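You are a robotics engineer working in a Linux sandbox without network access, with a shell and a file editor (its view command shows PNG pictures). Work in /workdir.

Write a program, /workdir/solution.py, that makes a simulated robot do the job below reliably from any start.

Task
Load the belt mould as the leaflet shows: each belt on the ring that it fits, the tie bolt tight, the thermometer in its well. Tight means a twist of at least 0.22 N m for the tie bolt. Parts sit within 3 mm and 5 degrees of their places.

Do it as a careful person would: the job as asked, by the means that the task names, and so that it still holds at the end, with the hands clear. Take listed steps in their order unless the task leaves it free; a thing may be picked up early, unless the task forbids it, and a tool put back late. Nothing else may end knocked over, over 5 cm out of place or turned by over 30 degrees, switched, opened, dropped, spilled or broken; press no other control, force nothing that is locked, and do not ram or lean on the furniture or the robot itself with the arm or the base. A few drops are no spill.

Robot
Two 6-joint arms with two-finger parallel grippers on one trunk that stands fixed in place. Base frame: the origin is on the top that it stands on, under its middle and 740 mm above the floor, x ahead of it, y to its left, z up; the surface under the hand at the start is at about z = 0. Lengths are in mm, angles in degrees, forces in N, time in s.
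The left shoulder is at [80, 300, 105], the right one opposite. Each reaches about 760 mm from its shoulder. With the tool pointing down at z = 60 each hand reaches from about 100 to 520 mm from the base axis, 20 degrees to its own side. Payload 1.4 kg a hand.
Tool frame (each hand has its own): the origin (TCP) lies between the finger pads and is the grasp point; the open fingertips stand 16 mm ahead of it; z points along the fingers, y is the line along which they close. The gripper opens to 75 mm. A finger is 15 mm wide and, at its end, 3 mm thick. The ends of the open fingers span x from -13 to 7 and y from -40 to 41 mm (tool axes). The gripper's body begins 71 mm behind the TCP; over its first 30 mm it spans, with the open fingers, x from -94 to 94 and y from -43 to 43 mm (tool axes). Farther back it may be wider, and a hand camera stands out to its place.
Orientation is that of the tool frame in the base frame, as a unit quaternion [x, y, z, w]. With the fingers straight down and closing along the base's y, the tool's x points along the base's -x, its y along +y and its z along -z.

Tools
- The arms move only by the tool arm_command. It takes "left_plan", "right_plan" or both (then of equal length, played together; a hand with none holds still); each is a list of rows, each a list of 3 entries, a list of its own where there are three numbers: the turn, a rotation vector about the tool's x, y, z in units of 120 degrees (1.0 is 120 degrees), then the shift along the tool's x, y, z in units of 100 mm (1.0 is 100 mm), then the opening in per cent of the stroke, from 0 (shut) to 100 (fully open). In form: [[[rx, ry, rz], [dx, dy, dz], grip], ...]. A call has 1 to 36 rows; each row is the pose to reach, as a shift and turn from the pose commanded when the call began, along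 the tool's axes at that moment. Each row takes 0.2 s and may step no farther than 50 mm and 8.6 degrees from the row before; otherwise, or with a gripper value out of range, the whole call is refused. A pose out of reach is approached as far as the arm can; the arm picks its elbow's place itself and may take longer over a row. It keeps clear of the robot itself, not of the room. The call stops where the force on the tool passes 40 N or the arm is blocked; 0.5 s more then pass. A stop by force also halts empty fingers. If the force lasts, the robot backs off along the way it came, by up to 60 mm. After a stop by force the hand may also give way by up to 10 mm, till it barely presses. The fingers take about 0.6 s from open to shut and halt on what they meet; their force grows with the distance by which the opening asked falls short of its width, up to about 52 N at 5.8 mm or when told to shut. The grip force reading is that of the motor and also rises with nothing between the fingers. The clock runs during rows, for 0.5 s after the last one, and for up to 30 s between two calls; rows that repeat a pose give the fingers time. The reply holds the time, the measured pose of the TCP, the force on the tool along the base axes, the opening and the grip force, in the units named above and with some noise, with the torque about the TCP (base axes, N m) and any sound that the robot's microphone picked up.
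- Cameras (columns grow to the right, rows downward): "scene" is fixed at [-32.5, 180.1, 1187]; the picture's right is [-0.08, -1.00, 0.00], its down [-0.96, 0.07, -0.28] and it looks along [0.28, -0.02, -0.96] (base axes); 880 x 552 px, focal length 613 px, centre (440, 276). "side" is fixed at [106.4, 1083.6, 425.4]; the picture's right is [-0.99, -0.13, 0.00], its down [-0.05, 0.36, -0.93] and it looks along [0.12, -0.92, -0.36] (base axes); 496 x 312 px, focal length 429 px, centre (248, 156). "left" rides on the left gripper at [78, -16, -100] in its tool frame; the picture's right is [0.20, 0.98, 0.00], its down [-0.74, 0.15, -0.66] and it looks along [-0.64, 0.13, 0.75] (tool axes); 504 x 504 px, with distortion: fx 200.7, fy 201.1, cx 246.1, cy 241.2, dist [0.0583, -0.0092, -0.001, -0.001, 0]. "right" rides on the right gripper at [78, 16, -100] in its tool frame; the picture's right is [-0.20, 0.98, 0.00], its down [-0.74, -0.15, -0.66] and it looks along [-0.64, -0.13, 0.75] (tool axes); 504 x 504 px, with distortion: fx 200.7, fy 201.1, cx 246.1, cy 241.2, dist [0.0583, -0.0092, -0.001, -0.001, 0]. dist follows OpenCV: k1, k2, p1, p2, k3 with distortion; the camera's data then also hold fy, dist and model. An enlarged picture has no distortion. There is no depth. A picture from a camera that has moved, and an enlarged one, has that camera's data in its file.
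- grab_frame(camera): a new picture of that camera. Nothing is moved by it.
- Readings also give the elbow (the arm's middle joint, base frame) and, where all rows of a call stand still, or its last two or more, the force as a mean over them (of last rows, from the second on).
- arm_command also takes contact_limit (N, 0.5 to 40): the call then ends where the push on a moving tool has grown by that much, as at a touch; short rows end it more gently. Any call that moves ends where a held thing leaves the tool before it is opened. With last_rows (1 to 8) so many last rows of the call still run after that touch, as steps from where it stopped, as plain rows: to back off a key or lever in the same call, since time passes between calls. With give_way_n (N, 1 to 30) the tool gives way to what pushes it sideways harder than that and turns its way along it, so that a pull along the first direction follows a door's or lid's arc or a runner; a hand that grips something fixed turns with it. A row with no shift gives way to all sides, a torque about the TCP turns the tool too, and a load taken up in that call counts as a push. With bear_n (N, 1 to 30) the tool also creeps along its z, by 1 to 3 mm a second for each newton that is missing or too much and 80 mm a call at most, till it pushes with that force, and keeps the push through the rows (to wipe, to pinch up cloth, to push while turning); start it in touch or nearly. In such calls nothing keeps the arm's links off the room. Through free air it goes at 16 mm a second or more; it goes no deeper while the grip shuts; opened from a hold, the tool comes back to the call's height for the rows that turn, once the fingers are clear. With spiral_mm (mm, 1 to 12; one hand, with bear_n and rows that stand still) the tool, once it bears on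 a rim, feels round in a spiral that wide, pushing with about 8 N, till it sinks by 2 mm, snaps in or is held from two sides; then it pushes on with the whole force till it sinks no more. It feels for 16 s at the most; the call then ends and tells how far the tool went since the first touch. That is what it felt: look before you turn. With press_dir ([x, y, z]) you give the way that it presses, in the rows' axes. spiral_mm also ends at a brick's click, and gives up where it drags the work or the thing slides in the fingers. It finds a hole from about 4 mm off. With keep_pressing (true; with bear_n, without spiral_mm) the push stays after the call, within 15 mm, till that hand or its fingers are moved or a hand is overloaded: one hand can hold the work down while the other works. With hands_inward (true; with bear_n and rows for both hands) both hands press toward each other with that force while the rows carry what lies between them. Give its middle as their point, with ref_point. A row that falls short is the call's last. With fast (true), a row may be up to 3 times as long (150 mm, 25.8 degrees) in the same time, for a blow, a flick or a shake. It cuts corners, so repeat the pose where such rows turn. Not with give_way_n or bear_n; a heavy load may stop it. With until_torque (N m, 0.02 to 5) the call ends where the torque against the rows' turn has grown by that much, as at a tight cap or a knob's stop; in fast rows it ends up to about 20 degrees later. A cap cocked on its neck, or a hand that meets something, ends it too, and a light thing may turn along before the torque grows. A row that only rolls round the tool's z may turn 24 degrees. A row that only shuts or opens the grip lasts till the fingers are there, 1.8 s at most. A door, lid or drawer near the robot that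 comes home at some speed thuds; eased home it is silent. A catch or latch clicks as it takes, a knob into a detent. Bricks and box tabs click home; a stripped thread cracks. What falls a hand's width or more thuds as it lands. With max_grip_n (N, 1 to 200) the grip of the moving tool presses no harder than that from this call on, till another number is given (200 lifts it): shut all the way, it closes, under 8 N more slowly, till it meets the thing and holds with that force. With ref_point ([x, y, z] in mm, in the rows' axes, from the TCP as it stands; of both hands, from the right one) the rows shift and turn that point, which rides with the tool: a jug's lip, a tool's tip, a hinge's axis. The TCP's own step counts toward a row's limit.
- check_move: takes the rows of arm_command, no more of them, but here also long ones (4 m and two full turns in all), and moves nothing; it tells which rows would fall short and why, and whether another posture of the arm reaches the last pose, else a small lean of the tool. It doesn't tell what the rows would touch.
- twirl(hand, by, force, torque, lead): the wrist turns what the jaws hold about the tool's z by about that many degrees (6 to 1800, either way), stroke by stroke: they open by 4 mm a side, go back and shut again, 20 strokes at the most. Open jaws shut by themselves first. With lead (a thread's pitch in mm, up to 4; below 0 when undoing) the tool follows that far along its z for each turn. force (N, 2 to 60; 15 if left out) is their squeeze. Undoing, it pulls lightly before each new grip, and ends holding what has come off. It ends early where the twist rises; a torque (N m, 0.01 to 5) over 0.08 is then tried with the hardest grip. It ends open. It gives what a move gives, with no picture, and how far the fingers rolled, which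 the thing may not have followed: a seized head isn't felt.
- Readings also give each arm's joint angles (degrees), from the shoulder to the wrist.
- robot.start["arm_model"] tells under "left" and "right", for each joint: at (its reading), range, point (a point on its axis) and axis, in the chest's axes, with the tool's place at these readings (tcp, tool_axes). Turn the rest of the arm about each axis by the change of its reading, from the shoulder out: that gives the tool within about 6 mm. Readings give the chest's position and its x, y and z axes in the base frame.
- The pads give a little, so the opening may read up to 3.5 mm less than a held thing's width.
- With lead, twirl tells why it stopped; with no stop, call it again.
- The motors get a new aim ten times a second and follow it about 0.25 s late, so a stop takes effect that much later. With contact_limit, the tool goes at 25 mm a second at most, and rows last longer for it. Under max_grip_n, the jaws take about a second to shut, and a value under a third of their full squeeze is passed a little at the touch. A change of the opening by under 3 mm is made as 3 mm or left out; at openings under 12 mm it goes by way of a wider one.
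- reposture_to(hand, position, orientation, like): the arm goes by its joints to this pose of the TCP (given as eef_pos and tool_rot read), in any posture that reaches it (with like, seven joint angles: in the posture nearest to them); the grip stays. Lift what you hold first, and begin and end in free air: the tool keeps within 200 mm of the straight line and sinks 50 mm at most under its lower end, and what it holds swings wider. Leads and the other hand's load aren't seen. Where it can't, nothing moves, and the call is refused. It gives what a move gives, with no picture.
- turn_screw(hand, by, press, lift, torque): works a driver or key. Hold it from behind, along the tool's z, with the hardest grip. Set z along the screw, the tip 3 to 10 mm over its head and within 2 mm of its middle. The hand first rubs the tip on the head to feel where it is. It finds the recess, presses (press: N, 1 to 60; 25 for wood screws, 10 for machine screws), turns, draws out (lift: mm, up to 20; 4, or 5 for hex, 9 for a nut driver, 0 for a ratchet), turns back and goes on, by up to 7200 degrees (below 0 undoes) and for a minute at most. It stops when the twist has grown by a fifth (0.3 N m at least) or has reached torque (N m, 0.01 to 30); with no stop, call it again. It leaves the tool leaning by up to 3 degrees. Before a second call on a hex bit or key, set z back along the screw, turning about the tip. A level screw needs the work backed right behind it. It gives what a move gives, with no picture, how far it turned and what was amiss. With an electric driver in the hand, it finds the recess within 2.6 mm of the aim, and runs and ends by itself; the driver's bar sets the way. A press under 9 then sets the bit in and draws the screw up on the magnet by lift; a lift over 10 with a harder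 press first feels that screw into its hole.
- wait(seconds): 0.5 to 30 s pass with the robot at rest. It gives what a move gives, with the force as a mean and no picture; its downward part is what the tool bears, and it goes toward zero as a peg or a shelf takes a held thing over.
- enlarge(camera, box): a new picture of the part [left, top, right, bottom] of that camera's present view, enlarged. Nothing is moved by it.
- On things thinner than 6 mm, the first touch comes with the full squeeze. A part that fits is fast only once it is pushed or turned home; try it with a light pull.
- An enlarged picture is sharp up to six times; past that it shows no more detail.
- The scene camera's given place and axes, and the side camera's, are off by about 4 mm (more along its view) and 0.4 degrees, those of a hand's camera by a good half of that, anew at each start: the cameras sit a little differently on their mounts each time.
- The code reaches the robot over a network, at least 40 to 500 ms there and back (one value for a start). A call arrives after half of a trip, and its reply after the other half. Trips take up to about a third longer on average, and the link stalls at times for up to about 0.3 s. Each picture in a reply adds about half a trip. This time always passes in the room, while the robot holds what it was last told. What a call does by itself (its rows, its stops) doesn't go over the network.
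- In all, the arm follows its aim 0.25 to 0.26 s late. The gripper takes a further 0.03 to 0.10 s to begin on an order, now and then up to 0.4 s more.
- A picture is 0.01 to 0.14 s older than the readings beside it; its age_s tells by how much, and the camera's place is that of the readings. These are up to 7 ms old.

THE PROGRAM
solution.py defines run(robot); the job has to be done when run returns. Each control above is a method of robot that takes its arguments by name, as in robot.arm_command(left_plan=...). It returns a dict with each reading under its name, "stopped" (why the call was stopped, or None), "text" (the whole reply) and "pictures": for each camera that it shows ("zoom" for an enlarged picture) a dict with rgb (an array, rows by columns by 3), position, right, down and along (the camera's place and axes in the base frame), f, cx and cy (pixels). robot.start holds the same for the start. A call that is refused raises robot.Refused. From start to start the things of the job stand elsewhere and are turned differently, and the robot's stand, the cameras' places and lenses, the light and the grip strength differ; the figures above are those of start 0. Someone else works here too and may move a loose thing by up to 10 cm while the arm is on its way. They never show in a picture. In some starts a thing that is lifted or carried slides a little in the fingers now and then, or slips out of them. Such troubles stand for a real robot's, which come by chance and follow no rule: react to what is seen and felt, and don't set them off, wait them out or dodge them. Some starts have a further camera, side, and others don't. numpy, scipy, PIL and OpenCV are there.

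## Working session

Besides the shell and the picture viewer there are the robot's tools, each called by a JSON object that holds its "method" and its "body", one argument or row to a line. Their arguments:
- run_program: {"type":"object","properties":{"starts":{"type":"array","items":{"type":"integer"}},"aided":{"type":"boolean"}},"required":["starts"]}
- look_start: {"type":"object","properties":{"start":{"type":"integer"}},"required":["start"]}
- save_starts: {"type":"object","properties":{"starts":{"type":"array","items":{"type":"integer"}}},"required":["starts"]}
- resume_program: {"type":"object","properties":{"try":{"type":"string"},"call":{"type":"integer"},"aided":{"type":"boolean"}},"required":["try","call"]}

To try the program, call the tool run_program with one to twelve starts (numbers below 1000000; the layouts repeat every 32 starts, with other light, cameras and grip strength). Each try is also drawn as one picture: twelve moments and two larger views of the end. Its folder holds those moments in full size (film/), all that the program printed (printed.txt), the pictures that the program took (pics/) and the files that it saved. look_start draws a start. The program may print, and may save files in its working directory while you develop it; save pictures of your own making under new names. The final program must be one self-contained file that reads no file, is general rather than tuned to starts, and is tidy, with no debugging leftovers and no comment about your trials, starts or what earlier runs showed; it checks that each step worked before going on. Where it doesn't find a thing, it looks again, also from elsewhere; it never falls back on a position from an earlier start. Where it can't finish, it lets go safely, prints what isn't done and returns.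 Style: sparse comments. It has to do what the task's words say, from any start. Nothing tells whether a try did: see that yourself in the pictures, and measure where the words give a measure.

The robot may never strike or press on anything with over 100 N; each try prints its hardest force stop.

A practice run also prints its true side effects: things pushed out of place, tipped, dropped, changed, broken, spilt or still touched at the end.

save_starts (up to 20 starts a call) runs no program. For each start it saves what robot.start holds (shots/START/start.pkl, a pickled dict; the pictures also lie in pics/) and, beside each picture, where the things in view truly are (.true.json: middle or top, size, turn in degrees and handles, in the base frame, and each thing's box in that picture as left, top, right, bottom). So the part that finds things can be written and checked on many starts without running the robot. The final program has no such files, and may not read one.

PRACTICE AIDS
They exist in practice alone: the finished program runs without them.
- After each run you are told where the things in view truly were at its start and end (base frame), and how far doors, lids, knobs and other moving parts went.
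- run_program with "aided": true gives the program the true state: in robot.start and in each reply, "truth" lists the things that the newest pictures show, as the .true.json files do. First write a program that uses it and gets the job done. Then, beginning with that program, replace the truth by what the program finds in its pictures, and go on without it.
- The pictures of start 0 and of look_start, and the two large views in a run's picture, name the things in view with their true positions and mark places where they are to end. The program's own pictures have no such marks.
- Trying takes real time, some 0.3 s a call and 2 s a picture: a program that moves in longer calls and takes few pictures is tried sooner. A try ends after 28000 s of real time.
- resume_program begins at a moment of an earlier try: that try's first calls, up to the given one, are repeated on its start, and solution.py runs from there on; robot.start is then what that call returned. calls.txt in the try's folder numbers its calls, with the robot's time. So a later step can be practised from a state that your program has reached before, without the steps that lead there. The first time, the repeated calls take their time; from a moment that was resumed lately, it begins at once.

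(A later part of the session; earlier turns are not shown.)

```bash
cd /workdir && cat dev/p30*.py dev/p35*.py
```

```text
# ---------------------------------------------------------------- pictures

def sample(image, px):
    flat = px.reshape(-1, 2).astype(np.float32)
    padded = np.resize(flat, (-(-len(flat) // 1024), 1024, 2))
    values = cv2.remap(image, padded, None, cv2.INTER_LINEAR)
    return values.reshape(-1, *image.shape[2:])[:len(flat)].reshape(*px.shape[:-1], *image.shape[2:])


def lab_of(rgb):
    return cv2.cvtColor(rgb.astype(np.float32) / 255, cv2.COLOR_RGB2Lab)


def contrasts(rgb, steel):
    """Smooth channels to seek edges in; with steel, those that set grey and black off against colour."""
    light, a, b = cv2.split(lab_of(rgb))
    if steel:
        red, green, blue = [np.log(c + np.float32(25)) for c in cv2.split(rgb)]
        light, a, b = np.minimum(light, 38), 45 * (red - blue), 25 * (red - green)
    else:
        a, b = 0.7 * a, 0.7 * b
    return [cv2.GaussianBlur(c, (0, 0), sigma) for c, sigma in ((light, 0.9), (a, 1.1), (b, 1.1))]


def gradients(channels):
    return [cv2.merge([cv2.Scharr(c, -1, *way, scale=1 / 32) for c in channels]) for way in ((1, 0), (0, 1))]


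class Edges:
    """The edges of a colour picture; ridges holds their direction as a doubled angle."""

    def __init__(self, rgb, steel=False):
        self.gx, self.gy = gx, gy = gradients(contrasts(rgb, steel))
        a = sum(gx[..., i] ** 2 - gy[..., i] ** 2 for i in range(3))
        b = sum(2 * gx[..., i] * gy[..., i] for i in range(3))
        power = cv2.magnitude(a, b) + 1e-9
        strength = np.sqrt(power)
        self.floor = float(np.clip(2.5 * np.median(strength[::3, ::3]), 0.45, 1.3))
        dx, dy = cv2.polarToCart(None, cv2.phase(a, b) / 2)
        x, y = np.meshgrid(*[np.arange(n, dtype=np.float32) for n in rgb.shape[1::-1]], sparse=True)
        ahead = cv2.remap(strength, x + dx, y + dy, cv2.INTER_LINEAR)
        behind = cv2.remap(strength, x - dx, y - dy, cv2.INTER_LINEAR)
        weight = np.clip(strength / self.floor - 1, 0, 1) * (strength >= ahead) * (strength > behind)
        self.ridges = np.dstack([weight * a / power, weight * b / power])
        self.blurred = {}

    def oriented(self, sigma):
        if sigma not in self.blurred:
            self.blurred[sigma] = cv2.GaussianBlur(self.ridges, (0, 0), sigma) * np.float32(2.5 * sigma)
        return self.blurred[sigma]

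    def edge_offsets(self, px, normals, reach):
        """How far along each normal the nearest clear edge lies (nan where there is none)."""
        steps = np.arange(-np.ceil(reach) - 1, np.ceil(reach) + 1.1, 0.5)
        at = px[:, None] + steps[:, None] * normals[:, None]
        gx, gy = sample(self.gx, at), sample(self.gy, at)
        nx, ny = normals[:, 0, None, None], normals[:, 1, None, None]
        across, lengthwise = norm(gx * nx + gy * ny, axis=2), norm(gy * nx - gx * ny, axis=2)
        left, mid, right = across[:, :-4], across[:, 2:-2], across[:, 4:]
        peak = (mid >= across[:, 1:-3]) & (mid > across[:, 3:-1]) & (mid > self.floor)
        peak &= lengthwise[:, 2:-2] < 0.6 * mid
        merit = peak * np.minimum(mid / self.floor, 4) ** 0.5 * np.exp(-(steps[2:-2] / reach) ** 2 * 2)
        best = np.arange(len(px)), merit.argmax(1)
        bend = np.minimum(left[best] - 2 * mid[best] + right[best], -1e-6)
        fine = np.clip(0.5 * (left[best] - right[best]) / bend, -0.5, 0.5)
        return np.where(merit[best] > 0, steps[2:-2][best[1]] + fine, np.nan)

    def bar_offsets(self, px, normals, radii, reach):
        """How far along each normal the middle of a bar lies, whose sides may seem to be drawn in."""
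        steps = np.arange(-reach - 0.5, reach + 0.6, 0.25)
        halves = np.outer(radii, [0.55, 0.7, 0.85, 1.0]) + 0.4
        at = px[:, None, None] + (steps[:, None] + np.multiply.outer([-1, 1], halves[:, None]))[..., None] * normals[:, None, None]
        nx, ny = normals.T[..., None, None, None]
        before, after = sample(self.gx, at) * nx + sample(self.gy, at) * ny
        strength = np.sqrt(np.maximum(-(before * after).sum(-1), 0)).mean(-1)
        best = strength.argmax(1)
        clear = (strength.max(1) > 0.5 * self.floor) & (0 < best) & (best < len(steps) - 1)
        return np.where(clear, steps[best], np.nan)


class View:
    """A picture with its camera's pose T, and the shapes known to stand in the way."""

    def __init__(self, picture, camera=None):
        self.rgb, self.camera = picture['rgb'], camera
        self.size = np.array(self.rgb.shape[1::-1])
        axes = np.array([picture['right'], picture['down'], picture['along']]).T
        self.T = pose(rot(rotvec(axes)), picture['position'])
        self.f = np.array([picture['f'], picture.get('fy', picture['f'])])
        self.c = np.array([picture['cx'], picture['cy']]) - 0.5
        self.dist = picture.get('dist')
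        self.screens, self.traced, self.edges = [], {}, None

    def part(self, point, radius, steel=False):
        """The part of the view round a point, with its edges."""
        centre, half = self.project(point), radius * self.scale(point) * 1.2 + 12
        low = np.int32(np.clip((centre - half) // 48 * 48, 0, self.size - 48))
        high = np.int32(np.clip((centre + half) // 48 * 48 + 48, low + 48, self.size))
        part, key = copy(self), (*low, *high, steel)
        part.rgb, part.c, part.size = self.rgb[low[1]:high[1], low[0]:high[0]], self.c - low, high - low
        if key not in self.traced:
            if sum(edges.gx.size for edges in self.traced.values()) > 2e6:
                self.traced.clear()
            self.traced[key] = Edges(part.rgb, steel)
        part.edges = self.traced[key]
        return part

    def halved(self):
        half = copy(self)
        half.size, half.f, half.c, half.traced = self.size // 2, self.f / 2, self.c / 2 - 0.25, {}
        half.rgb = cv2.resize(self.rgb[:2 * half.size[1], :2 * half.size[0]], tuple(half.size), interpolation=cv2.INTER_AREA)
        return half

    def colours(self, px):
        return lab_of(sample(self.rgb, px)[None])[0]

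    @property
    def eye(self):
        return self.T[:3, 3]

    def project(self, points):
        p = (points - self.eye) @ self.T[:3, :3]
        xy = p[..., :2] / np.maximum(p[..., 2:], 1.0)
        if self.dist is not None:
            k1, k2, p1, p2, k3 = self.dist
            xy = np.clip(xy, -2, 2)
            x, y, r2 = xy[..., 0], xy[..., 1], np.minimum((xy ** 2).sum(-1), 4.0)
            k = 1 + r2 * (k1 + r2 * (k2 + r2 * k3))
            xy = np.stack([x * k + 2 * p1 * x * y + p2 * (r2 + 2 * x * x),
                           y * k + 2 * p2 * x * y + p1 * (r2 + 2 * y * y)], -1)
        return xy * self.f + self.c

    def rays(self, px):
        xy = (np.asarray(px, float) - self.c) / self.f
        if self.dist is not None:
            flat = cv2.undistortPoints(xy.reshape(-1, 1, 2), np.eye(3), np.array(self.dist, float))
            xy = flat.reshape(xy.shape)
        return np.concatenate([xy, np.ones_like(xy[..., :1])], -1) @ self.T[:3, :3].T

    def ground(self, px, z=0.0):
        ray = self.rays(px)
        return self.eye + ray * ((z - self.eye[2]) / ray[..., 2:])

    def scale(self, points):
        """Pixels per mm."""
        return self.f[0] / np.maximum((points - self.eye) @ self.T[:3, 2], 20.0)

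    def shows(self, points, screens=()):
        px = self.project(points)
        seen = ((px > 3) & (px < self.size - 4)).all(-1) & ((points - self.eye) @ self.T[:3, 2] > 10)
        rays = unit(points - self.eye)
        for screen, S in self.screens + list(screens):
            towards = apply(S, screen.centre) - self.eye
            behind = np.flatnonzero(seen & (towards @ towards - (rays @ towards) ** 2 < screen.bound ** 2))
            for k in range(0, len(behind), 4000):
                i = behind[k:k + 4000]
                seen[i] = ~screen.hides(apply(inv(S), points[i]), apply(inv(S), self.eye))
        return seen


class Contour:
    """The visible edges of a shape at pose T in one view, as points in the base frame."""

    def __init__(self, view, shape, T, spacing=5.0, most=700):
        self.view = view
        eye = apply(inv(T), view.eye)
        edges = shape.edges(eye, max(spacing / view.scale(apply(T, shape.centre)), 0.6))
        edges = edges[np.linspace(0, len(edges) - 1, min(len(edges), 2 * most)).astype(int)]
        edges = edges[~shape.hides(edges[:, :3], eye)]
        shown = view.shows(apply(T, edges[:, :3]))
        self.share = shown.sum() / max(len(edges), 1)
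        self.points = apply(T, edges[shown, :3])
        self.px, self.radii = view.project(self.points), edges[shown, 6] * view.scale(self.points)
        along = unit(view.project(self.points + 0.1 * edges[shown, 3:6] @ T[:3, :3].T) - self.px)
        self.normals = np.c_[-along[:, 1], along[:, 0]]
        self.double = np.c_[self.normals[:, 0] ** 2 - self.normals[:, 1] ** 2,
                            2 * self.normals[:, 0] * self.normals[:, 1]].astype(np.float32)
        self.sides = self.normals * (0.8 * self.radii * np.resize([1, 1, -1, -1], len(self.px)))[:, None]

    def scores(self, px, sigma, every=1):
        """How well the picture's edges match, for many placings px of these points."""
        match = (sample(self.view.edges.oriented(sigma), px + self.sides[::every]) * self.double[::every]).sum(-1)
        return np.clip(match, -0.3, 1.0).mean(-1)

    def offsets(self, reach):
        offsets = self.view.edges.edge_offsets(self.px, self.normals, reach)
        bar = self.radii > 0
        if bar.any():
            offsets[bar] = self.view.edges.bar_offsets(self.px[bar], self.normals[bar], self.radii[bar], reach)
        return offsets

    def support(self):
        reach = np.clip(0.3 * self.view.scale(self.points[0]), 1.3, 2.2)
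        return float(np.mean(np.abs(self.offsets(reach + 1)) < reach))


def freedom(shifts, turns=(0, 0, 0), axes=np.eye(3)):
    """Rows of likely motions (mm, degrees) along and about the given axes."""
    rows = [np.r_[axes[:, i] * s, 0, 0, 0] for i, s in enumerate(shifts) if s]
    rows += [np.r_[0, 0, 0, axes[:, i] * s] for i, s in enumerate(turns) if s]
    return np.array(rows)


def moved(points, motions, pivot):
    R = Rotation.from_rotvec(motions[:, 3:], degrees=True).as_matrix()
    return (points - pivot) @ R.transpose(0, 2, 1) + pivot + motions[:, None, :3]


def displaced(T, motion, pivot):
    return shift(*motion[:3]) @ about(rot(motion[3:]), pivot) @ T


class Fit:
    """A shape's pose found from the edges in a view, as amounts x of the free motions."""

    def __init__(self, view, shape, T, free, steel=False, search=True):
        self.shape, self.free, self.pivot = shape, free, apply(T, shape.centre)
        self.view = view.part(self.pivot, shape.bound + 2 * norm(free[:, :3], axis=0).max(), steel)
        self.start = self.T = T
        self.support = self.share = best = 0.0
        for seed in self.search() if search else [np.zeros(len(free))]:
            x, contour, firmness = self.refine(seed)
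            if contour and contour.support() * contour.share ** 0.3 > best:
                self.T, self.x, self.firmness = self.at(x), x, firmness
                self.support, self.share = contour.support(), contour.share
                self.count = self.support * len(contour.px)
                best = self.support * self.share ** 0.3

    def at(self, x):
        return displaced(self.start, x @ self.free, self.pivot)

    def contour(self, x, **options):
        contour = Contour(self.view, self.shape, self.at(x), **options)
        return contour if len(contour.px) >= 8 else None

    def placed(self, contour, x, xs, every=1):
        rest = apply(self.start @ inv(self.at(x)), contour.points[::every])
        return self.view.project(moved(rest, xs @ self.free, self.pivot))

    def slopes(self, contour, x):
        px = self.placed(contour, x, x + np.vstack([0 * x, 0.01 * np.eye(len(x))]))
        return ((px[1:] - px[0]) * contour.normals).sum(-1).T * 100

    def search(self):
        """Particles over the free motions, on ever sharper edges; gives a few distinct poses."""
        n = len(self.free)
        x = np.zeros(n)
        contour = self.contour(x, most=200)
        if not contour:
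            return []
        slopes = self.slopes(contour, x)
        stiffness = slopes.T @ slopes / len(slopes)
        widest = np.sqrt(np.linalg.eigvalsh(stiffness)[-1])
        blurs = [s for s in (12.0, 8.0, 5.0, 3.0) if s < widest / 2.5] + [2.0, 1.3]
        random = np.random.default_rng(0)
        xs = random.normal(size=(800 * len(blurs), n))
        xs[0] = 0
        for level, blur in enumerate(blurs):
            jitter = np.linalg.cholesky(inv(stiffness / blur ** 2 + 4 * np.eye(n)))
            if level:
                x = xs[0]
                contour = self.contour(x, most=200)
                if not contour:
                    return []
            for _ in range(3):
                every = 3 if len(xs) > 1000 else 1
                merit = contour.scores(self.placed(contour, x, xs, every), blur, every) - 0.006 * (xs ** 2).sum(1)
                elite = self.distinct(xs[np.argsort(-merit)[:300]], stiffness, 0.8 * blur, 20)
                children = np.repeat(elite, 20, 0)
                xs = np.vstack([elite, children + random.normal(size=children.shape) @ jitter.T * 0.7])
        return self.distinct(elite, stiffness, 2.0, 3)

    @staticmethod
    def distinct(xs, stiffness, apart, most):
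        kept = []
        while len(xs) and len(kept) < most:
            kept.append(xs[0])
            d = xs - xs[0]
            xs = xs[((d @ stiffness) * d).sum(1) > apart ** 2]
        return np.array(kept)

    def refine(self, x):
        for reach in (3.5, 2.5, 1.5):
            contour = self.contour(x)
            if not contour:
                return x, None, None
            offsets = contour.offsets(reach)
            J, offsets = self.slopes(contour, x)[~np.isnan(offsets)], offsets[~np.isnan(offsets)]
            step = 0 * x
            for _ in range(4):
                weight = 0.3 / (1 + ((offsets - J @ step) / (0.35 * reach)) ** 2) ** 2
                H = (J.T * weight) @ J
                step = np.linalg.solve(H + np.eye(len(x)), (J.T * weight) @ offsets - x)
            x = x + step
        return x, self.contour(x), H / (weight.sum() + 1e-9)


def stitched(wide, tiles, zoom):
    """One large picture from enlarged parts of a wide one."""
    size = np.int32(np.array(wide['rgb'].shape[1::-1]) * zoom)
    whole = dict(wide, f=wide['f'] * zoom, cx=wide['cx'] * zoom, cy=wide['cy'] * zoom)
    whole['rgb'] = cv2.resize(wide['rgb'], tuple(size), interpolation=cv2.INTER_CUBIC)
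    for tile in tiles:
        k = whole['f'] / tile['f']
        M = np.array([[k, 0, whole['cx'] - 0.5 - k * (tile['cx'] - 0.5)],
                      [0, k, whole['cy'] - 0.5 - k * (tile['cy'] - 0.5)]])
        inside = cv2.warpAffine(np.ones(tile['rgb'].shape[:2], np.uint8), M, tuple(size), flags=cv2.INTER_NEAREST)
        part = cv2.warpAffine(tile['rgb'], M, tuple(size), flags=cv2.INTER_CUBIC, borderMode=cv2.BORDER_REPLICATE)
        gain = np.divide(cv2.mean(whole['rgb'], inside)[:3], cv2.mean(part, inside)[:3])
        cv2.copyTo(cv2.transform(part, np.diag(gain)), inside, whole['rgb'])
    return whole


# ---------------------------------------------------------------- finding things

SIZES = (60, 54, 48, 42, 36)
ROUND = {f'{kind} {size}': make(size) for size in SIZES for kind, make in (('ring', ring), ('belt', belt))}
ROUND.update(cover=COVER, collar=COLLAR)
SHAPES = dict(ROUND, base=BASE, holder=HOLDER, bolt=BOLT, thermometer=THERMOMETER, leaflet=LEAFLET, roll=ROLL)
RODS = ('bolt', 'thermometer')
ON_DIAL = pose(rx(180), (0, 0, 68))
ON_TABLE = freedom((5, 5, 0))

# Where to look (radius, height) and the ranges of lightness, chroma and hue to be seen there.
PAINTS = {f'ring {size}': ((size / 4 + 2, 21), (45, 101), (0, 20), None) for size in SIZES}
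PAINTS.update({'belt 60': ((28.4, 12), (20, 95), (22, 130), (120, 175)),
               'belt 54': ((25.4, 12), (20, 95), (18, 130), (220, 300)),
               'belt 48': ((22.4, 12), (50, 101), (0, 24), None),
               'belt 42': ((19.4, 12), (15, 85), (30, 130), (10, 52)),
               'belt 36': ((16.4, 12), (35, 95), (40, 130), (45, 80)),
               'cover': ((14, 14), (0, 62), (0, 20), None),
               'collar': ((10, 16), (35, 101), (32, 130), (65, 105)),
               'bolt': ((17, 162), (0, 45), (0, 22), None),
               'thermometer': ((12, 56), (25, 101), (0, 28), None),
               'base': ((40, 18), (10, 80), (0, 20), None),
               'holder': ((20, 12), (15, 90), (20, 130), (235, 310)),
               'roll': ((50, 40), (60, 101), (0, 20), None)})


def colourful(lab):
    """True on the wooden top and other coloured things, false on paper, metal and the robot."""
    return (np.hypot(lab[..., 1], lab[..., 2]) > 18) & (lab[..., 0] > 22)


def painted(view, name, T):
    (radius, z), *ranges = PAINTS[name]
    a = np.linspace(0, 2 * np.pi, 24, endpoint=False)
    points = apply(T, np.c_[radius * np.cos(a), radius * np.sin(a), np.full(24, z)])
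    lab = view.colours(view.project(points))[view.shows(points)]
    values = lab[:, 0], np.hypot(lab[:, 1], lab[:, 2]), np.degrees(np.arctan2(lab[:, 2], lab[:, 1])) % 360
    right = np.all([(span[0] <= v) & (v <= span[1]) for v, span in zip(values, ranges) if span], 0)
    return right.sum() > 0.4 * len(right)


def merit(name, fit):
    """How well a fit stands for the named thing: by its edges, its colour and the table round it."""
    view = fit.view
    contour = Contour(view, fit.shape, fit.T, most=150)
    if len(contour.px) < 8:
        return 0.0
    aside = contour.normals * (1.5 + 3 * view.scale(fit.T[:3, 3]) + contour.radii)[:, None]
    px = np.vstack([contour.px + aside, contour.px - aside])
    points = view.ground(px, -1.0)
    around = px[view.shows(points, [(fit.shape, fit.T)])]
    table = colourful(view.colours(around)).mean() if len(around) else 0
    shaft = (np.abs(contour.offsets(3)) < 2)[contour.radii > 0]
    doubts = min(1, 0.45 + 0.65 * table), 1 if painted(view, name, fit.T) else 0.6, (shaft.sum() + 4) / (len(shaft) + 4)
    return fit.support * fit.share ** 0.3 * np.prod(doubts)


def circle(radius):
    outward = np.exp(2j * np.pi * np.arange(60) / 60)
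    return radius * outward, outward


def strokes(*lines):
    """Points and outward normals (as complex numbers) of clockwise lines (x, y, x, y), mirrored in x."""
    parts = [np.linspace(a + 1j * b, c + 1j * d, int(np.hypot(c - a, d - b) / 2.5) + 2) for a, b, c, d in lines]
    points = np.concatenate(parts)
    outward = np.concatenate([1j * np.exp(1j * np.angle(np.gradient(p))) for p in parts])
    return np.r_[points, points.conj()], np.r_[outward, outward.conj()]


def rectangle(length, width):
    x, y = length / 2, width / 2
    return strokes((-x, 0, -x, y), (-x, y, x, y), (x, y, x, 0))


def lying(middle, height, incline):
    """The pose of a rod that lies along x, given a point of its axis and how its head is raised."""
    return shift(z=height) @ pose(ry(90 - incline)) @ shift(z=-middle)


PLATES = {'base': rectangle(178, 118), 'holder': rectangle(129, 59)}
# The outline of a lying rod, the steps in which to turn it, its ways to lie, and how far out its head is.
LYING = {'bolt': (strokes((-80, 3.2, 55, 3.2), (68, 8, 68, 18), (70, 19, 84, 19), (85, 18, 85, 0)), 4,
                  [lying(85, 12, 6), lying(85, 18, 9), lying(85, 17, 1)], 76),
         'thermometer': (strokes((-30, 1.9, 12, 1.9), (20, 6, 20, 18), (22, 19, 33, 19), (35, 18, 35, 0)), 10,
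                         [lying(34, 12, 19), lying(34, 20, 0), lying(34, 16, 10)], 26)}


def rod_freedom(T, reach=4.0, turn=6.0):
    along = unit(T[:3, 2] * [1, 1, 0])
    return freedom((reach, reach, 3), (0, turn, turn), np.c_[along, np.cross(UP, along), UP])


class Search:
    """Seeks things in a view by their outlines, with the view laid out flat on the table."""

    def __init__(self, view, low=(-150, -800), high=(860, 800)):
        self.view, self.low = view, np.array(low, float)
        x, y = np.meshgrid(np.arange(low[0], high[0], 4.0), np.arange(low[1], high[1], 4.0))
        self.points = np.stack([x + 1.5, y + 1.5, np.full_like(x, 13)], -1)
        px = cv2.resize(view.project(self.points).astype(np.float32), None, fx=4, fy=4)
        flat = cv2.remap(view.rgb, px, None, cv2.INTER_LINEAR, borderMode=cv2.BORDER_REPLICATE)
        table = cv2.GaussianBlur(colourful(lab_of(flat)).astype(np.float32), (0, 0), 0.8)
        self.layers = {}
        for level, cell, blur in (('fine', 2, 1.6), ('coarse', 4, 4.0), ('steel', 2, 2.0)):
            field = Edges(flat, level == 'steel').oriented(blur)[::cell, ::cell] @ np.complex64([1, 1j])
            self.layers[level] = cell, np.array([field / np.maximum(np.abs(field), 1), table[::cell, ::cell] - 0.5])

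    def blank_out(self):
        """Leaves out what is hidden by the things known so far."""
        seen = self.view.shows(self.points.reshape(-1, 3)).reshape(self.points.shape[:2])
        seen, self.levels = cv2.erode(seen.astype(np.float32), np.ones((3, 3))), {}
        for level, (cell, layers) in self.layers.items():
            mask = cv2.resize(seen, None, fx=4 / cell, fy=4 / cell)
            self.levels[level] = cell, fft.fft2(layers * mask, [fft.next_fast_len(n + 100 // cell) for n in mask.shape])
        radii = np.arange(12.5, 31, 1.5)
        self.circles = [(T, radii[i]) for T, i in self.matches([circle(r) for r in radii], [0], 'fine', 50, 12)]

    def matches(self, outlines, yaws, level, most, apart, grey=False):
        """The best places (pose, number of the outline) of any of the outlines."""
        cell, spectra = self.levels[level]
        best, which = np.zeros(spectra.shape[1:], np.float32), np.zeros(spectra.shape[1:], int)
        trials = [(i, yaw) for i in range(len(outlines)) for yaw in yaws]
        for k, (i, yaw) in enumerate(trials):
            points, outward = np.array(outlines[i]) * np.exp(1j * np.radians(yaw))
            kernel = np.zeros(spectra.shape, np.complex64)
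            for layer, offset, weight in ((0, 0, outward ** 2), (1, 3 * cell, 0.4), (1, -cell, -0.6 * grey)):
                at = (points + offset * outward) / cell
                np.add.at(kernel[layer], (np.rint(at.imag).astype(int), np.rint(at.real).astype(int)), weight)
            score = fft.ifft2((spectra * fft.fft2(kernel).conj()).sum(0)).real / len(points)
            which[score > best] = k
            best = np.maximum(best, score)
        found = []
        while len(found) < most and best.max() > 0.3:
            row, column = np.unravel_index(best.argmax(), best.shape)
            i, yaw = trials[which[row, column]]
            found.append((pose(rz(yaw), (*(self.low + [column * cell, row * cell]), 0)), i))
            cv2.circle(best, (int(column), int(row)), int(apart / cell), 0, -1)
        return found

    def glance(self, name, T, span):
        """A quick match of a thing near the pose T: its score and its pose."""
        shape = SHAPES[name]
        middle = apply(T, shape.centre)
        view = self.view.part(middle, max(shape.bound, 35) + span, name == 'bolt')
        contour = Contour(view, shape, T, most=80)
        if contour.share < 0.4:
            return 0.0, T
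        offsets = np.mgrid[-span:span + 1:1.25, -span:span + 1:1.25, 0:1].reshape(3, -1).T
        steps = view.project(middle + offsets) - view.project(middle)
        scores = contour.scores(contour.px + steps[:, None], max(1.3, round(view.scale(middle))))
        T = shift(*offsets[scores.argmax()]) @ T
        return scores.max() * (1 if painted(view, name, T) else 0.5), T

    def guesses(self, name):
        """Groups of rough poses of a thing: (poses, their freedom, how far off, how many to try)."""
        if name in ROUND or name == 'thermometer':
            rest = ON_DIAL if name == 'thermometer' else np.eye(4)
            yield [T @ rest for T, radius in self.circles if -7.5 < radius - SHAPES[name].radius < 4], ON_TABLE, 10, 3
        if name in PLATES:
            places = self.matches([PLATES[name]], range(0, 180, 5), 'coarse', 6, 25, grey=name == 'base')
            poses = [T @ pose(rz(yaw)) for T, _ in places for yaw in (-2, 0, 2, 178, 180, 182)]
            yield poses, freedom((4, 4, 0), (0, 0, 2.5)), 8, 6
        if name == 'roll':
            yield [T for T, _ in self.matches([circle(82)], [0], 'coarse', 4, 30)], ON_TABLE, 28, 2
        if name in RODS:
            outline, step, rests, head = LYING[name]
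            for T, _ in self.matches([outline], range(0, 360, step), 'steel', 5, 15, grey=True):
                yield [T @ pose(rz(yaw)) @ rest for yaw in (0, 180) for rest in rests], None, 10, 2
            for T, _ in self.matches([circle(12), circle(17)], [0], 'coarse', 3, 25, grey=True):
                yield [T @ pose(rz(yaw)) @ shift(-head) @ rests[0] for yaw in range(0, 360, step)], None, 10, 2

    def candidates(self, name, allowed):
        """Poses that the named thing may have, each with its merit."""
        for poses, free, span, count in self.guesses(name):
            glances = sorted((self.glance(name, T, span) for T in poses if allowed(name, T)), key=lambda g: -g[0])
            for T in [T for score, T in glances[:count] if score > 0.15]:
                moves = rod_freedom(T) if free is None else free
                fit = Fit(self.view, SHAPES[name], T, moves, name == 'bolt', search=name in RODS)
                yield merit(name, fit), fit.T
```

```bash
cd /workdir && cat dev/p40*.py dev/p50*.py
```

```text
# ---------------------------------------------------------------- kinematics

SIDES = {'left': 1, 'right': -1}
LOWEST = np.array([-145.0, -85, 5, -85, -85, -114])
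HIGHEST = np.array([145.0, 115, 172, 86, 85, 114])
LINKS = [((0, 0, 64), 2), ((20, 0, 41), 1), ((0, 0, 264), 1), ((245, 0, 60), 1), ((74, 0, 0), 2), ((0, 0, 0), 0)]
FLANGE = pose(ry(90), (166.27, 0, -44))


def arm_foot(hand):
    return np.array([60.0, 300.0 * SIDES[hand], 0.0])


def link_frames(hand, q):
    """Frames of the six links and of the tool, for joint angles q of any leading shape."""
    a = np.radians(np.asarray(q, float) - [0, 0, 90, 0, 0, 0])
    frames = [shift(*arm_foot(hand))]
    for j, (offset, axis) in enumerate(LINKS):
        step = np.tile(shift(*offset), a.shape[:-1] + (1, 1))
        u, v = (axis + 1) % 3, (axis + 2) % 3
        step[..., u, u] = step[..., v, v] = np.cos(a[..., j])
        step[..., v, u] = np.sin(a[..., j])
        step[..., u, v] = -step[..., v, u]
        frames.append(frames[-1] @ step)
    return frames[1:] + [frames[-1] @ FLANGE]


def forward(hand, q):
    return link_frames(hand, q)[-1]


def inverse(hand, T):
    """Joint angles for tool poses T of any leading shape; nan where out of reach."""
    R = T[..., :3, :3]
    x, y, z = np.moveaxis(T[..., :3, 3] - R @ [44, 0, 166.27] - arm_foot(hand) - 105 * UP, -1, 0)
    turn = np.arctan2(y, x)
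    radial = np.stack([np.cos(turn), np.sin(turn), 0 * turn], -1)
    across = np.stack([-np.sin(turn), np.cos(turn), 0 * turn], -1)
    sway = np.arcsin(np.clip((R[..., 2] * across).sum(-1), -1, 1))
    pitch = np.arctan2(-R[..., 2, 2], (R[..., 2] * radial).sum(-1))
    roll = np.arctan2((R[..., 0] * across).sum(-1), (R[..., 1] * across).sum(-1))
    u, v = np.hypot(x, y) - 20 - 74 * np.cos(pitch), z + 74 * np.sin(pitch)
    fore = np.hypot(245, 60)
    cosine = (u * u + v * v - 264 ** 2 - fore ** 2) / (2 * 264 * fore)
    bend = np.arccos(np.where(np.abs(cosine) <= 1, cosine, np.nan))
    lean = np.arctan2(u, v) - np.arctan2(fore * np.sin(bend), 264 + fore * cosine)
    elbow = bend + np.arctan2(60, 245)
    return np.degrees(np.stack([turn, lean, elbow, pitch - lean - elbow + np.pi / 2, sway, roll], -1))


def slack(q):
    """Degrees left to the nearest joint limit."""
    return np.nan_to_num(np.minimum(q - LOWEST, HIGHEST - q).min(-1), nan=-99)


def downward(point, yaw, tilt=0.0):
    """A tool pose with the fingers down, leaning by tilt towards the bearing yaw."""
    return pose(rz(yaw) @ ry(180 - tilt), point)


def beads(a, b, count):
    return np.linspace(a, b, count)


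ARM_BALLS = [
    (1, np.vstack([beads((0, 0, 0, 54), (0, 0, 220, 54), 6), (0, 0, 264, 70)])),
    (2, np.vstack([(20, 0, 50, 85), beads((85, 0, 58, 60), (195, 0, 60, 55), 3), (245, 0, 60, 42)])),
    (3, np.array([(50, 0, 0, 40), (74, 0, 45, 40)])),
    (5, beads((10, 0, 0, 38), (60, 0, 0, 33), 3))]
FINGER_BALLS = np.vstack([
    beads((4, 1.5, 13, 2), (3, 3.5, -14, 4), 6), beads((-5, 1.5, 12, 2), (-30, 4, -17, 4), 7),
    beads((-1, 1.5, 13, 2), (-14, 4, -15, 4), 4),
    beads((-1, 6, -26, 8), (-6, 14, -58, 15), 3), beads((-36, 6, -28, 8), (-60, 14, -58, 15), 3),
    beads((-18, 6, -26, 8), (-33, 14, -58, 15), 3)])


def body_balls(hand):
    """Balls (x, y, z, radius) that cover the gripper's body and its camera, in the tool frame."""
    side = -16 * SIDES[hand]
    body = [(x, y, -86, 18) for x in (-76, -50, -22) for y in (-30, 0, 30)]
    return np.vstack([body, beads((86, side, -108, 21), (10, side / 2, -125, 14), 4)])


def hand_balls(hand, opening):
    finger = FINGER_BALLS + [0, opening / 2, 0, 0]
    return np.vstack([finger, finger * [1, -1, 1, 1], body_balls(hand)])


def load_balls(shape, T, every=6):
    """Balls that cover a turned part, held at the pose T."""
    balls = []
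    for z in np.linspace(shape.foot + 3, shape.top - 3, int((shape.top - shape.foot) / 11) + 2):
        r = np.flatnonzero(shape.section[int(z * 10) - 25:int(z * 10) + 30].any(0)).max() / 10
        around = circle(r - 3)[0][::every] if r > 7 else np.zeros(1)
        balls.append(columns(around.real, around.imag, z, 3.5 if r > 7 else r + 1))
    balls = np.vstack(balls)
    return np.c_[apply(T, balls[:, :3]), balls[:, 3]]


def arm_balls(hand, q, carried):
    """Centres and radii of the balls that cover the arm and what rides with its tool."""
    frames = link_frames(hand, q)
    groups = ARM_BALLS + [(6, carried)]
    centres = [balls[:, :3] @ np.swapaxes(frames[i][..., :3, :3], -1, -2) + frames[i][..., None, :3, 3]
               for i, balls in groups]
    return np.concatenate(centres, -2), np.concatenate([balls[:, 3] for _, balls in groups])


# ---------------------------------------------------------------- arms

class Trouble(Exception):
    """A step went wrong; it may be tried again."""


class Stopped(Trouble):
    """The robot has cut a move short."""


class Lost(Trouble):
    """The mould is not seen where it was."""


class Estimate:
    """A Kalman filter over named groups of numbers."""

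    def __init__(self):
        self.x, self.P, self.slots = np.zeros(0), np.zeros((0, 0)), {}

    def __getitem__(self, key):
        return self.x[self.slots[key]]

    def reset(self, key, mean, sigma):
        if key not in self.slots:
            self.slots[key] = len(self.x) + np.arange(len(sigma))
            self.x, self.P = np.pad(self.x, (0, len(sigma))), np.pad(self.P, (0, len(sigma)))
        i = self.slots[key]
        self.P[i] = self.P[:, i] = 0
        self.x[i], self.P[i, i] = mean, np.square(sigma)

    def fade(self, key, kept, sigma):
        """Lets a group drift back towards its unknown state."""
        i = self.slots[key]
        self.x[i] *= kept
        self.P[i] *= kept
        self.P[:, i] *= kept
        self.P[i, i] += (1 - kept ** 2) * np.square(sigma)

    def slopes(self, keys, function):
        value = function()
        H = np.zeros((len(value), len(self.x)))
        for i in np.concatenate([self.slots[key] for key in set(keys)]):
            if self.P[i, i] > 0:
                self.x[i] += 0.01
                H[:, i] = (function() - value) * 100
                self.x[i] -= 0.01
        return H

    def update(self, H, misfit, gate):
        """Takes in a misfit of unit noise and slopes H, unless it is too large to believe."""
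        prior, weight = self.x.copy(), inv(H @ self.P @ H.T + np.eye(len(H)))
        if misfit() @ weight @ misfit() > gate ** 2:
            return False
        gain = self.P @ H.T @ weight
        for _ in range(2):
            self.x = prior + gain @ (H @ (self.x - prior) - misfit())
        self.P -= gain @ H @ self.P
        self.P = (self.P + self.P.T) / 2
        return True


class Frame:
    """A pose that rides on a parent and is known but for the motions in free."""

    def __init__(self, estimate, key, anchor, free, parent=None, pivot=None):
        self.estimate, self.key, self.anchor, self.free, self.parent = estimate, key, anchor, free, parent
        self.pivot = anchor[:3, 3] if pivot is None else pivot
        self.keys = [key] + (parent.keys if parent else [])
        estimate.reset(key, 0, np.arange(6) < len(free))

    @property
    def local(self):
        return displaced(self.anchor, self.estimate[self.key][:len(self.free)] @ self.free, self.pivot)

    @property
    def pose(self):
        return self.parent.pose @ self.local if self.parent else self.local


def motion(values):
    return pose(rot(values[3:6]), values[:3])


WOBBLE = np.array([0.8, 0.8, 0.8, 0.25, 0.25, 0.25])
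STROKE = 75.0
DROOP = np.array([0.05, 0.15, 0.15, 0.25, 0.15, 0.2])
STICKING = np.array([0.12, 0.22, 0.3, 0.2, 0.1, 0.12])
SHAKE = np.array([0.65, 1.0, -1.15, 0.7, 0.6, 0.6])


class Arm:
    """One arm. Its poses are true ones; those that the robot reads or is given are called told."""

    def __init__(self, robot, hand, estimate):
        self.robot, self.hand, self.estimate = robot, hand, estimate
        self.foot = arm_foot(hand)
        # Shift and lean of the foot, zero of each joint, sag of shoulder, elbow and wrist.
        estimate.reset(hand, [4, 0, 0, 0, -0.8, 0, 0, 1, 0, 1, 0, 0, 0, 0, 0.8],
                       [6, 5, 3, 0.6, 1, 0.1, 1.5, 1.2, 1.2, 1.5, 2.5, 3.5, 0.5, 0.5, 0.6])
        self.keys = [hand, hand + ' wobble']
        estimate.reset(self.keys[1], 0, WOBBLE)
        self.read(robot.start)
        self.opening, self.load = STROKE, None
        self.mishaps, self.way_back, self.waypoints = [], [], []
        self.lose_track()
        mount = inv(self.told) @ View(robot.start['pictures'][hand]).T
        self.camera = Frame(estimate, hand + ' camera', mount, freedom((3, 3, 3), (0.3, 0.3, 0.3)), self)

    def read(self, reply):
        side = SIDES[self.hand]
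        angles = np.array(reply[f'{self.hand}_joint angles'])[[0, 1, 3, 4, 5, 6]]
        self.q = angles * [-side, 1, 1, 1, side, -side] - [0, 0, 0, 0, 90 * side, 0]
        self.told = pose(forward(self.hand, self.q)[:3, :3], reply[f'{self.hand}_eef_pos'])
        self.rounding = inv(forward(self.hand, self.q)) @ self.told
        self.width = reply[f'{self.hand}_gripper_width']
        self.reply = reply

    def bent(self, q):
        """The true joint angles for told ones, and the true pose of the arm's stand."""
        errors = self.estimate[self.hand]
        levers = np.sin(np.radians(np.cumsum(q[..., 1:4], -1) - [0, 14, 0]))
        q = q + errors[6:12]
        q[..., 1:4] += errors[12:15] * levers
        return q, shift(*self.foot) @ motion(errors) @ shift(*-self.foot)

    @property
    def wobble(self):
        """The error that holds only near the present posture."""
        return motion(self.estimate[self.keys[1]])

    def at(self, q):
        true, stand = self.bent(q)
        return stand @ forward(self.hand, true) @ self.wobble

    @property
    def pose(self):
        return self.at(self.q) @ self.rounding

    def joints(self, T):
        """Told joint angles that bring the tool to the true pose T."""
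        stand = self.bent(self.q)[1]
        true = q = inverse(self.hand, inv(stand) @ T @ inv(self.wobble))
        for _ in range(2):
            q = q + true - self.bent(q)[0]
        return q

    def balls(self, q, carried):
        true, stand = self.bent(q)
        centres, radii = arm_balls(self.hand, true, carried)
        return apply(stand, centres), radii

    def lose_track(self):
        """Rows count from the pose last commanded, which is not read; it is learnt from where the arm settles."""
        self.sent, self.track = self.told, Estimate()
        free = freedom((8, 8, 8), (1.5, 1.5, 1.5))
        self.offset = Frame(self.track, 'offset', np.eye(4), free, pivot=self.told[:3, 3])
        self.track.reset('droop', 0, DROOP)

    def keep_track(self):
        def misfit():
            return (self.aim - self.q) / STICKING

        self.track.fade('droop', 0.97, DROOP * (3 if self.load == 'bolt' else 1))
        if not self.track.update(self.track.slopes(['offset', 'droop'], misfit), misfit, 9.0):
            self.lose_track()

    @property
    def command(self):
        return self.offset.pose @ self.sent

    @property
    def aim(self):
        """The joint angles at which the arm should come to rest."""
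        q = inverse(self.hand, self.command) + self.track['droop']
        return self.q if np.isnan(q).any() else q

    def play(self, qs, opening=None, behind=22, **options):
        """Runs one row for each set of joint angles; raises Stopped where the arm does not get there."""
        self.opening = self.opening if opening is None else float(np.clip(opening, 0, STROKE))
        self.way_back = []
        poses, trail = [self.command], np.array([self.aim, *qs])
        for T in forward(self.hand, np.array(qs) - self.track['droop']):
            count = int(max(np.divide(gap(poses[-1], T), (48, 8.4))) / (3 if options.get('fast') else 1)) + 1
            poses += [blend(poses[-1], T, (k + 1) / count) for k in range(count)]
        for part in np.array_split(np.array(poses[1:]), -(-len(poses[1:]) // 36)):
            rows = [[(rotvec(D[:3, :3]) / 120).tolist(), (D[:3, 3] / 100).tolist(), self.opening / STROKE * 100]
                    for D in inv(self.command) @ part]
            before = self.told
            self.read(self.robot.arm_command(**{f'{self.hand}_plan': rows}, **options))
            far, turn = gap(before, self.told)
            self.estimate.fade(self.keys[1], np.exp(-0.06 - far / 150 - turn / 30), WOBBLE)
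            self.track.fade('droop', np.exp(-far / 300 - turn / 60), DROOP * (3 if self.load == 'bolt' else 1))
            self.sent = inv(self.offset.pose) @ part[-1]
            far, turn = gap(self.told, part[-1])
            short = [value for key, value in self.reply.items() if 'out of reach' in key]
            stopped = self.reply['stopped'] or far > (7 if short else behind) or turn > (6 if short else 15)
            if stopped or short:
                self.lose_track()
            if stopped:
                away = norm(trail - self.q, axis=1)
                self.way_back = list(trail[:max(np.argmax(away < away.min() + 2), 1)][::-1][:6])
                raise Stopped(f'{self.hand} arm: {self.reply["stopped"] or short or "held back"}')

    def line(self, T, step, start=None):
        """Joint angles along a straight line of the tool to the pose T."""
        start = self.at(self.aim) if start is None else start
        far, turn = gap(start, T)
        count = int(np.ceil(max(far / step, turn / 5, 1)))
        qs = self.joints(np.array([blend(start, T, (k + 1) / count) for k in range(count)]))
        if slack(qs).min() < -1.5:
            raise Trouble(f'{self.hand} arm cannot reach')
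        return list(qs)

    def settle(self, qs, opening=None, shake=1.6, shaking=0.0, free=True, **options):
        """Runs rows, then a fading shake that frees the joints from their friction."""
        sizes = np.r_[np.full(len(qs), shaking), np.linspace(shake, 0.25, 14), 0]
        qs = np.array(list(qs) + [qs[-1]] * 15)
        shake = (sizes * (-1) ** np.arange(len(qs))[::-1])[:, None] * SHAKE
        room = np.minimum(qs - LOWEST, HIGHEST - qs).min(0) + 1.5
        self.play(qs + np.clip(shake, -np.abs(room), np.abs(room)), opening, **options)
        if free:
            self.keep_track()

    def go(self, T, step=15, within=np.inf, point=(0, 0, 0), **options):
        """Moves in a straight line, and settles anew while a point of the tool rests too far off; gives how far."""
        aim = T
        for _ in range(5):
            self.settle(self.line(aim, step), **options)
            miss = apply(T, point) - apply(self.pose, point)
            if not within < norm(miss) < 7:
                break
            aim = shift(*0.35 * miss) @ aim
        return norm(miss)

    def retreat(self, T, step):
        """Goes as far towards a pose as the joints allow."""
        poses = [blend(self.at(self.aim), T, t) for t in np.linspace(1, 0, 6)]
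        self.go(next((S for S in poses if slack(self.joints(S)) > 0), poses[-1]), step)

    def roll(self, angle, step, **options):
        """Turns the last joint alone to an angle, and rests there."""
        q = self.aim
        angles = np.linspace(q[5], angle, int(abs(angle - q[5]) / step) + 2)
        self.play([np.r_[q[:5], each] for each in [*angles[1:], angle, angle, angle]], **options)

    @property
    def twist(self):
        """The torque against a clockwise turn of the last joint, in N m."""
        force = self.reply.get(f'{self.hand}_mean force', self.reply[f'{self.hand}_force'])
        lever = -FLANGE[2, 3] / 1000 * self.told[:3, 0]
        return -self.told[:3, 2] @ (self.reply[f'{self.hand}_wrist_torque'] + np.cross(lever, force))

    def grip(self, opening, **options):
        self.play([self.aim] * 3, opening, **options)
```

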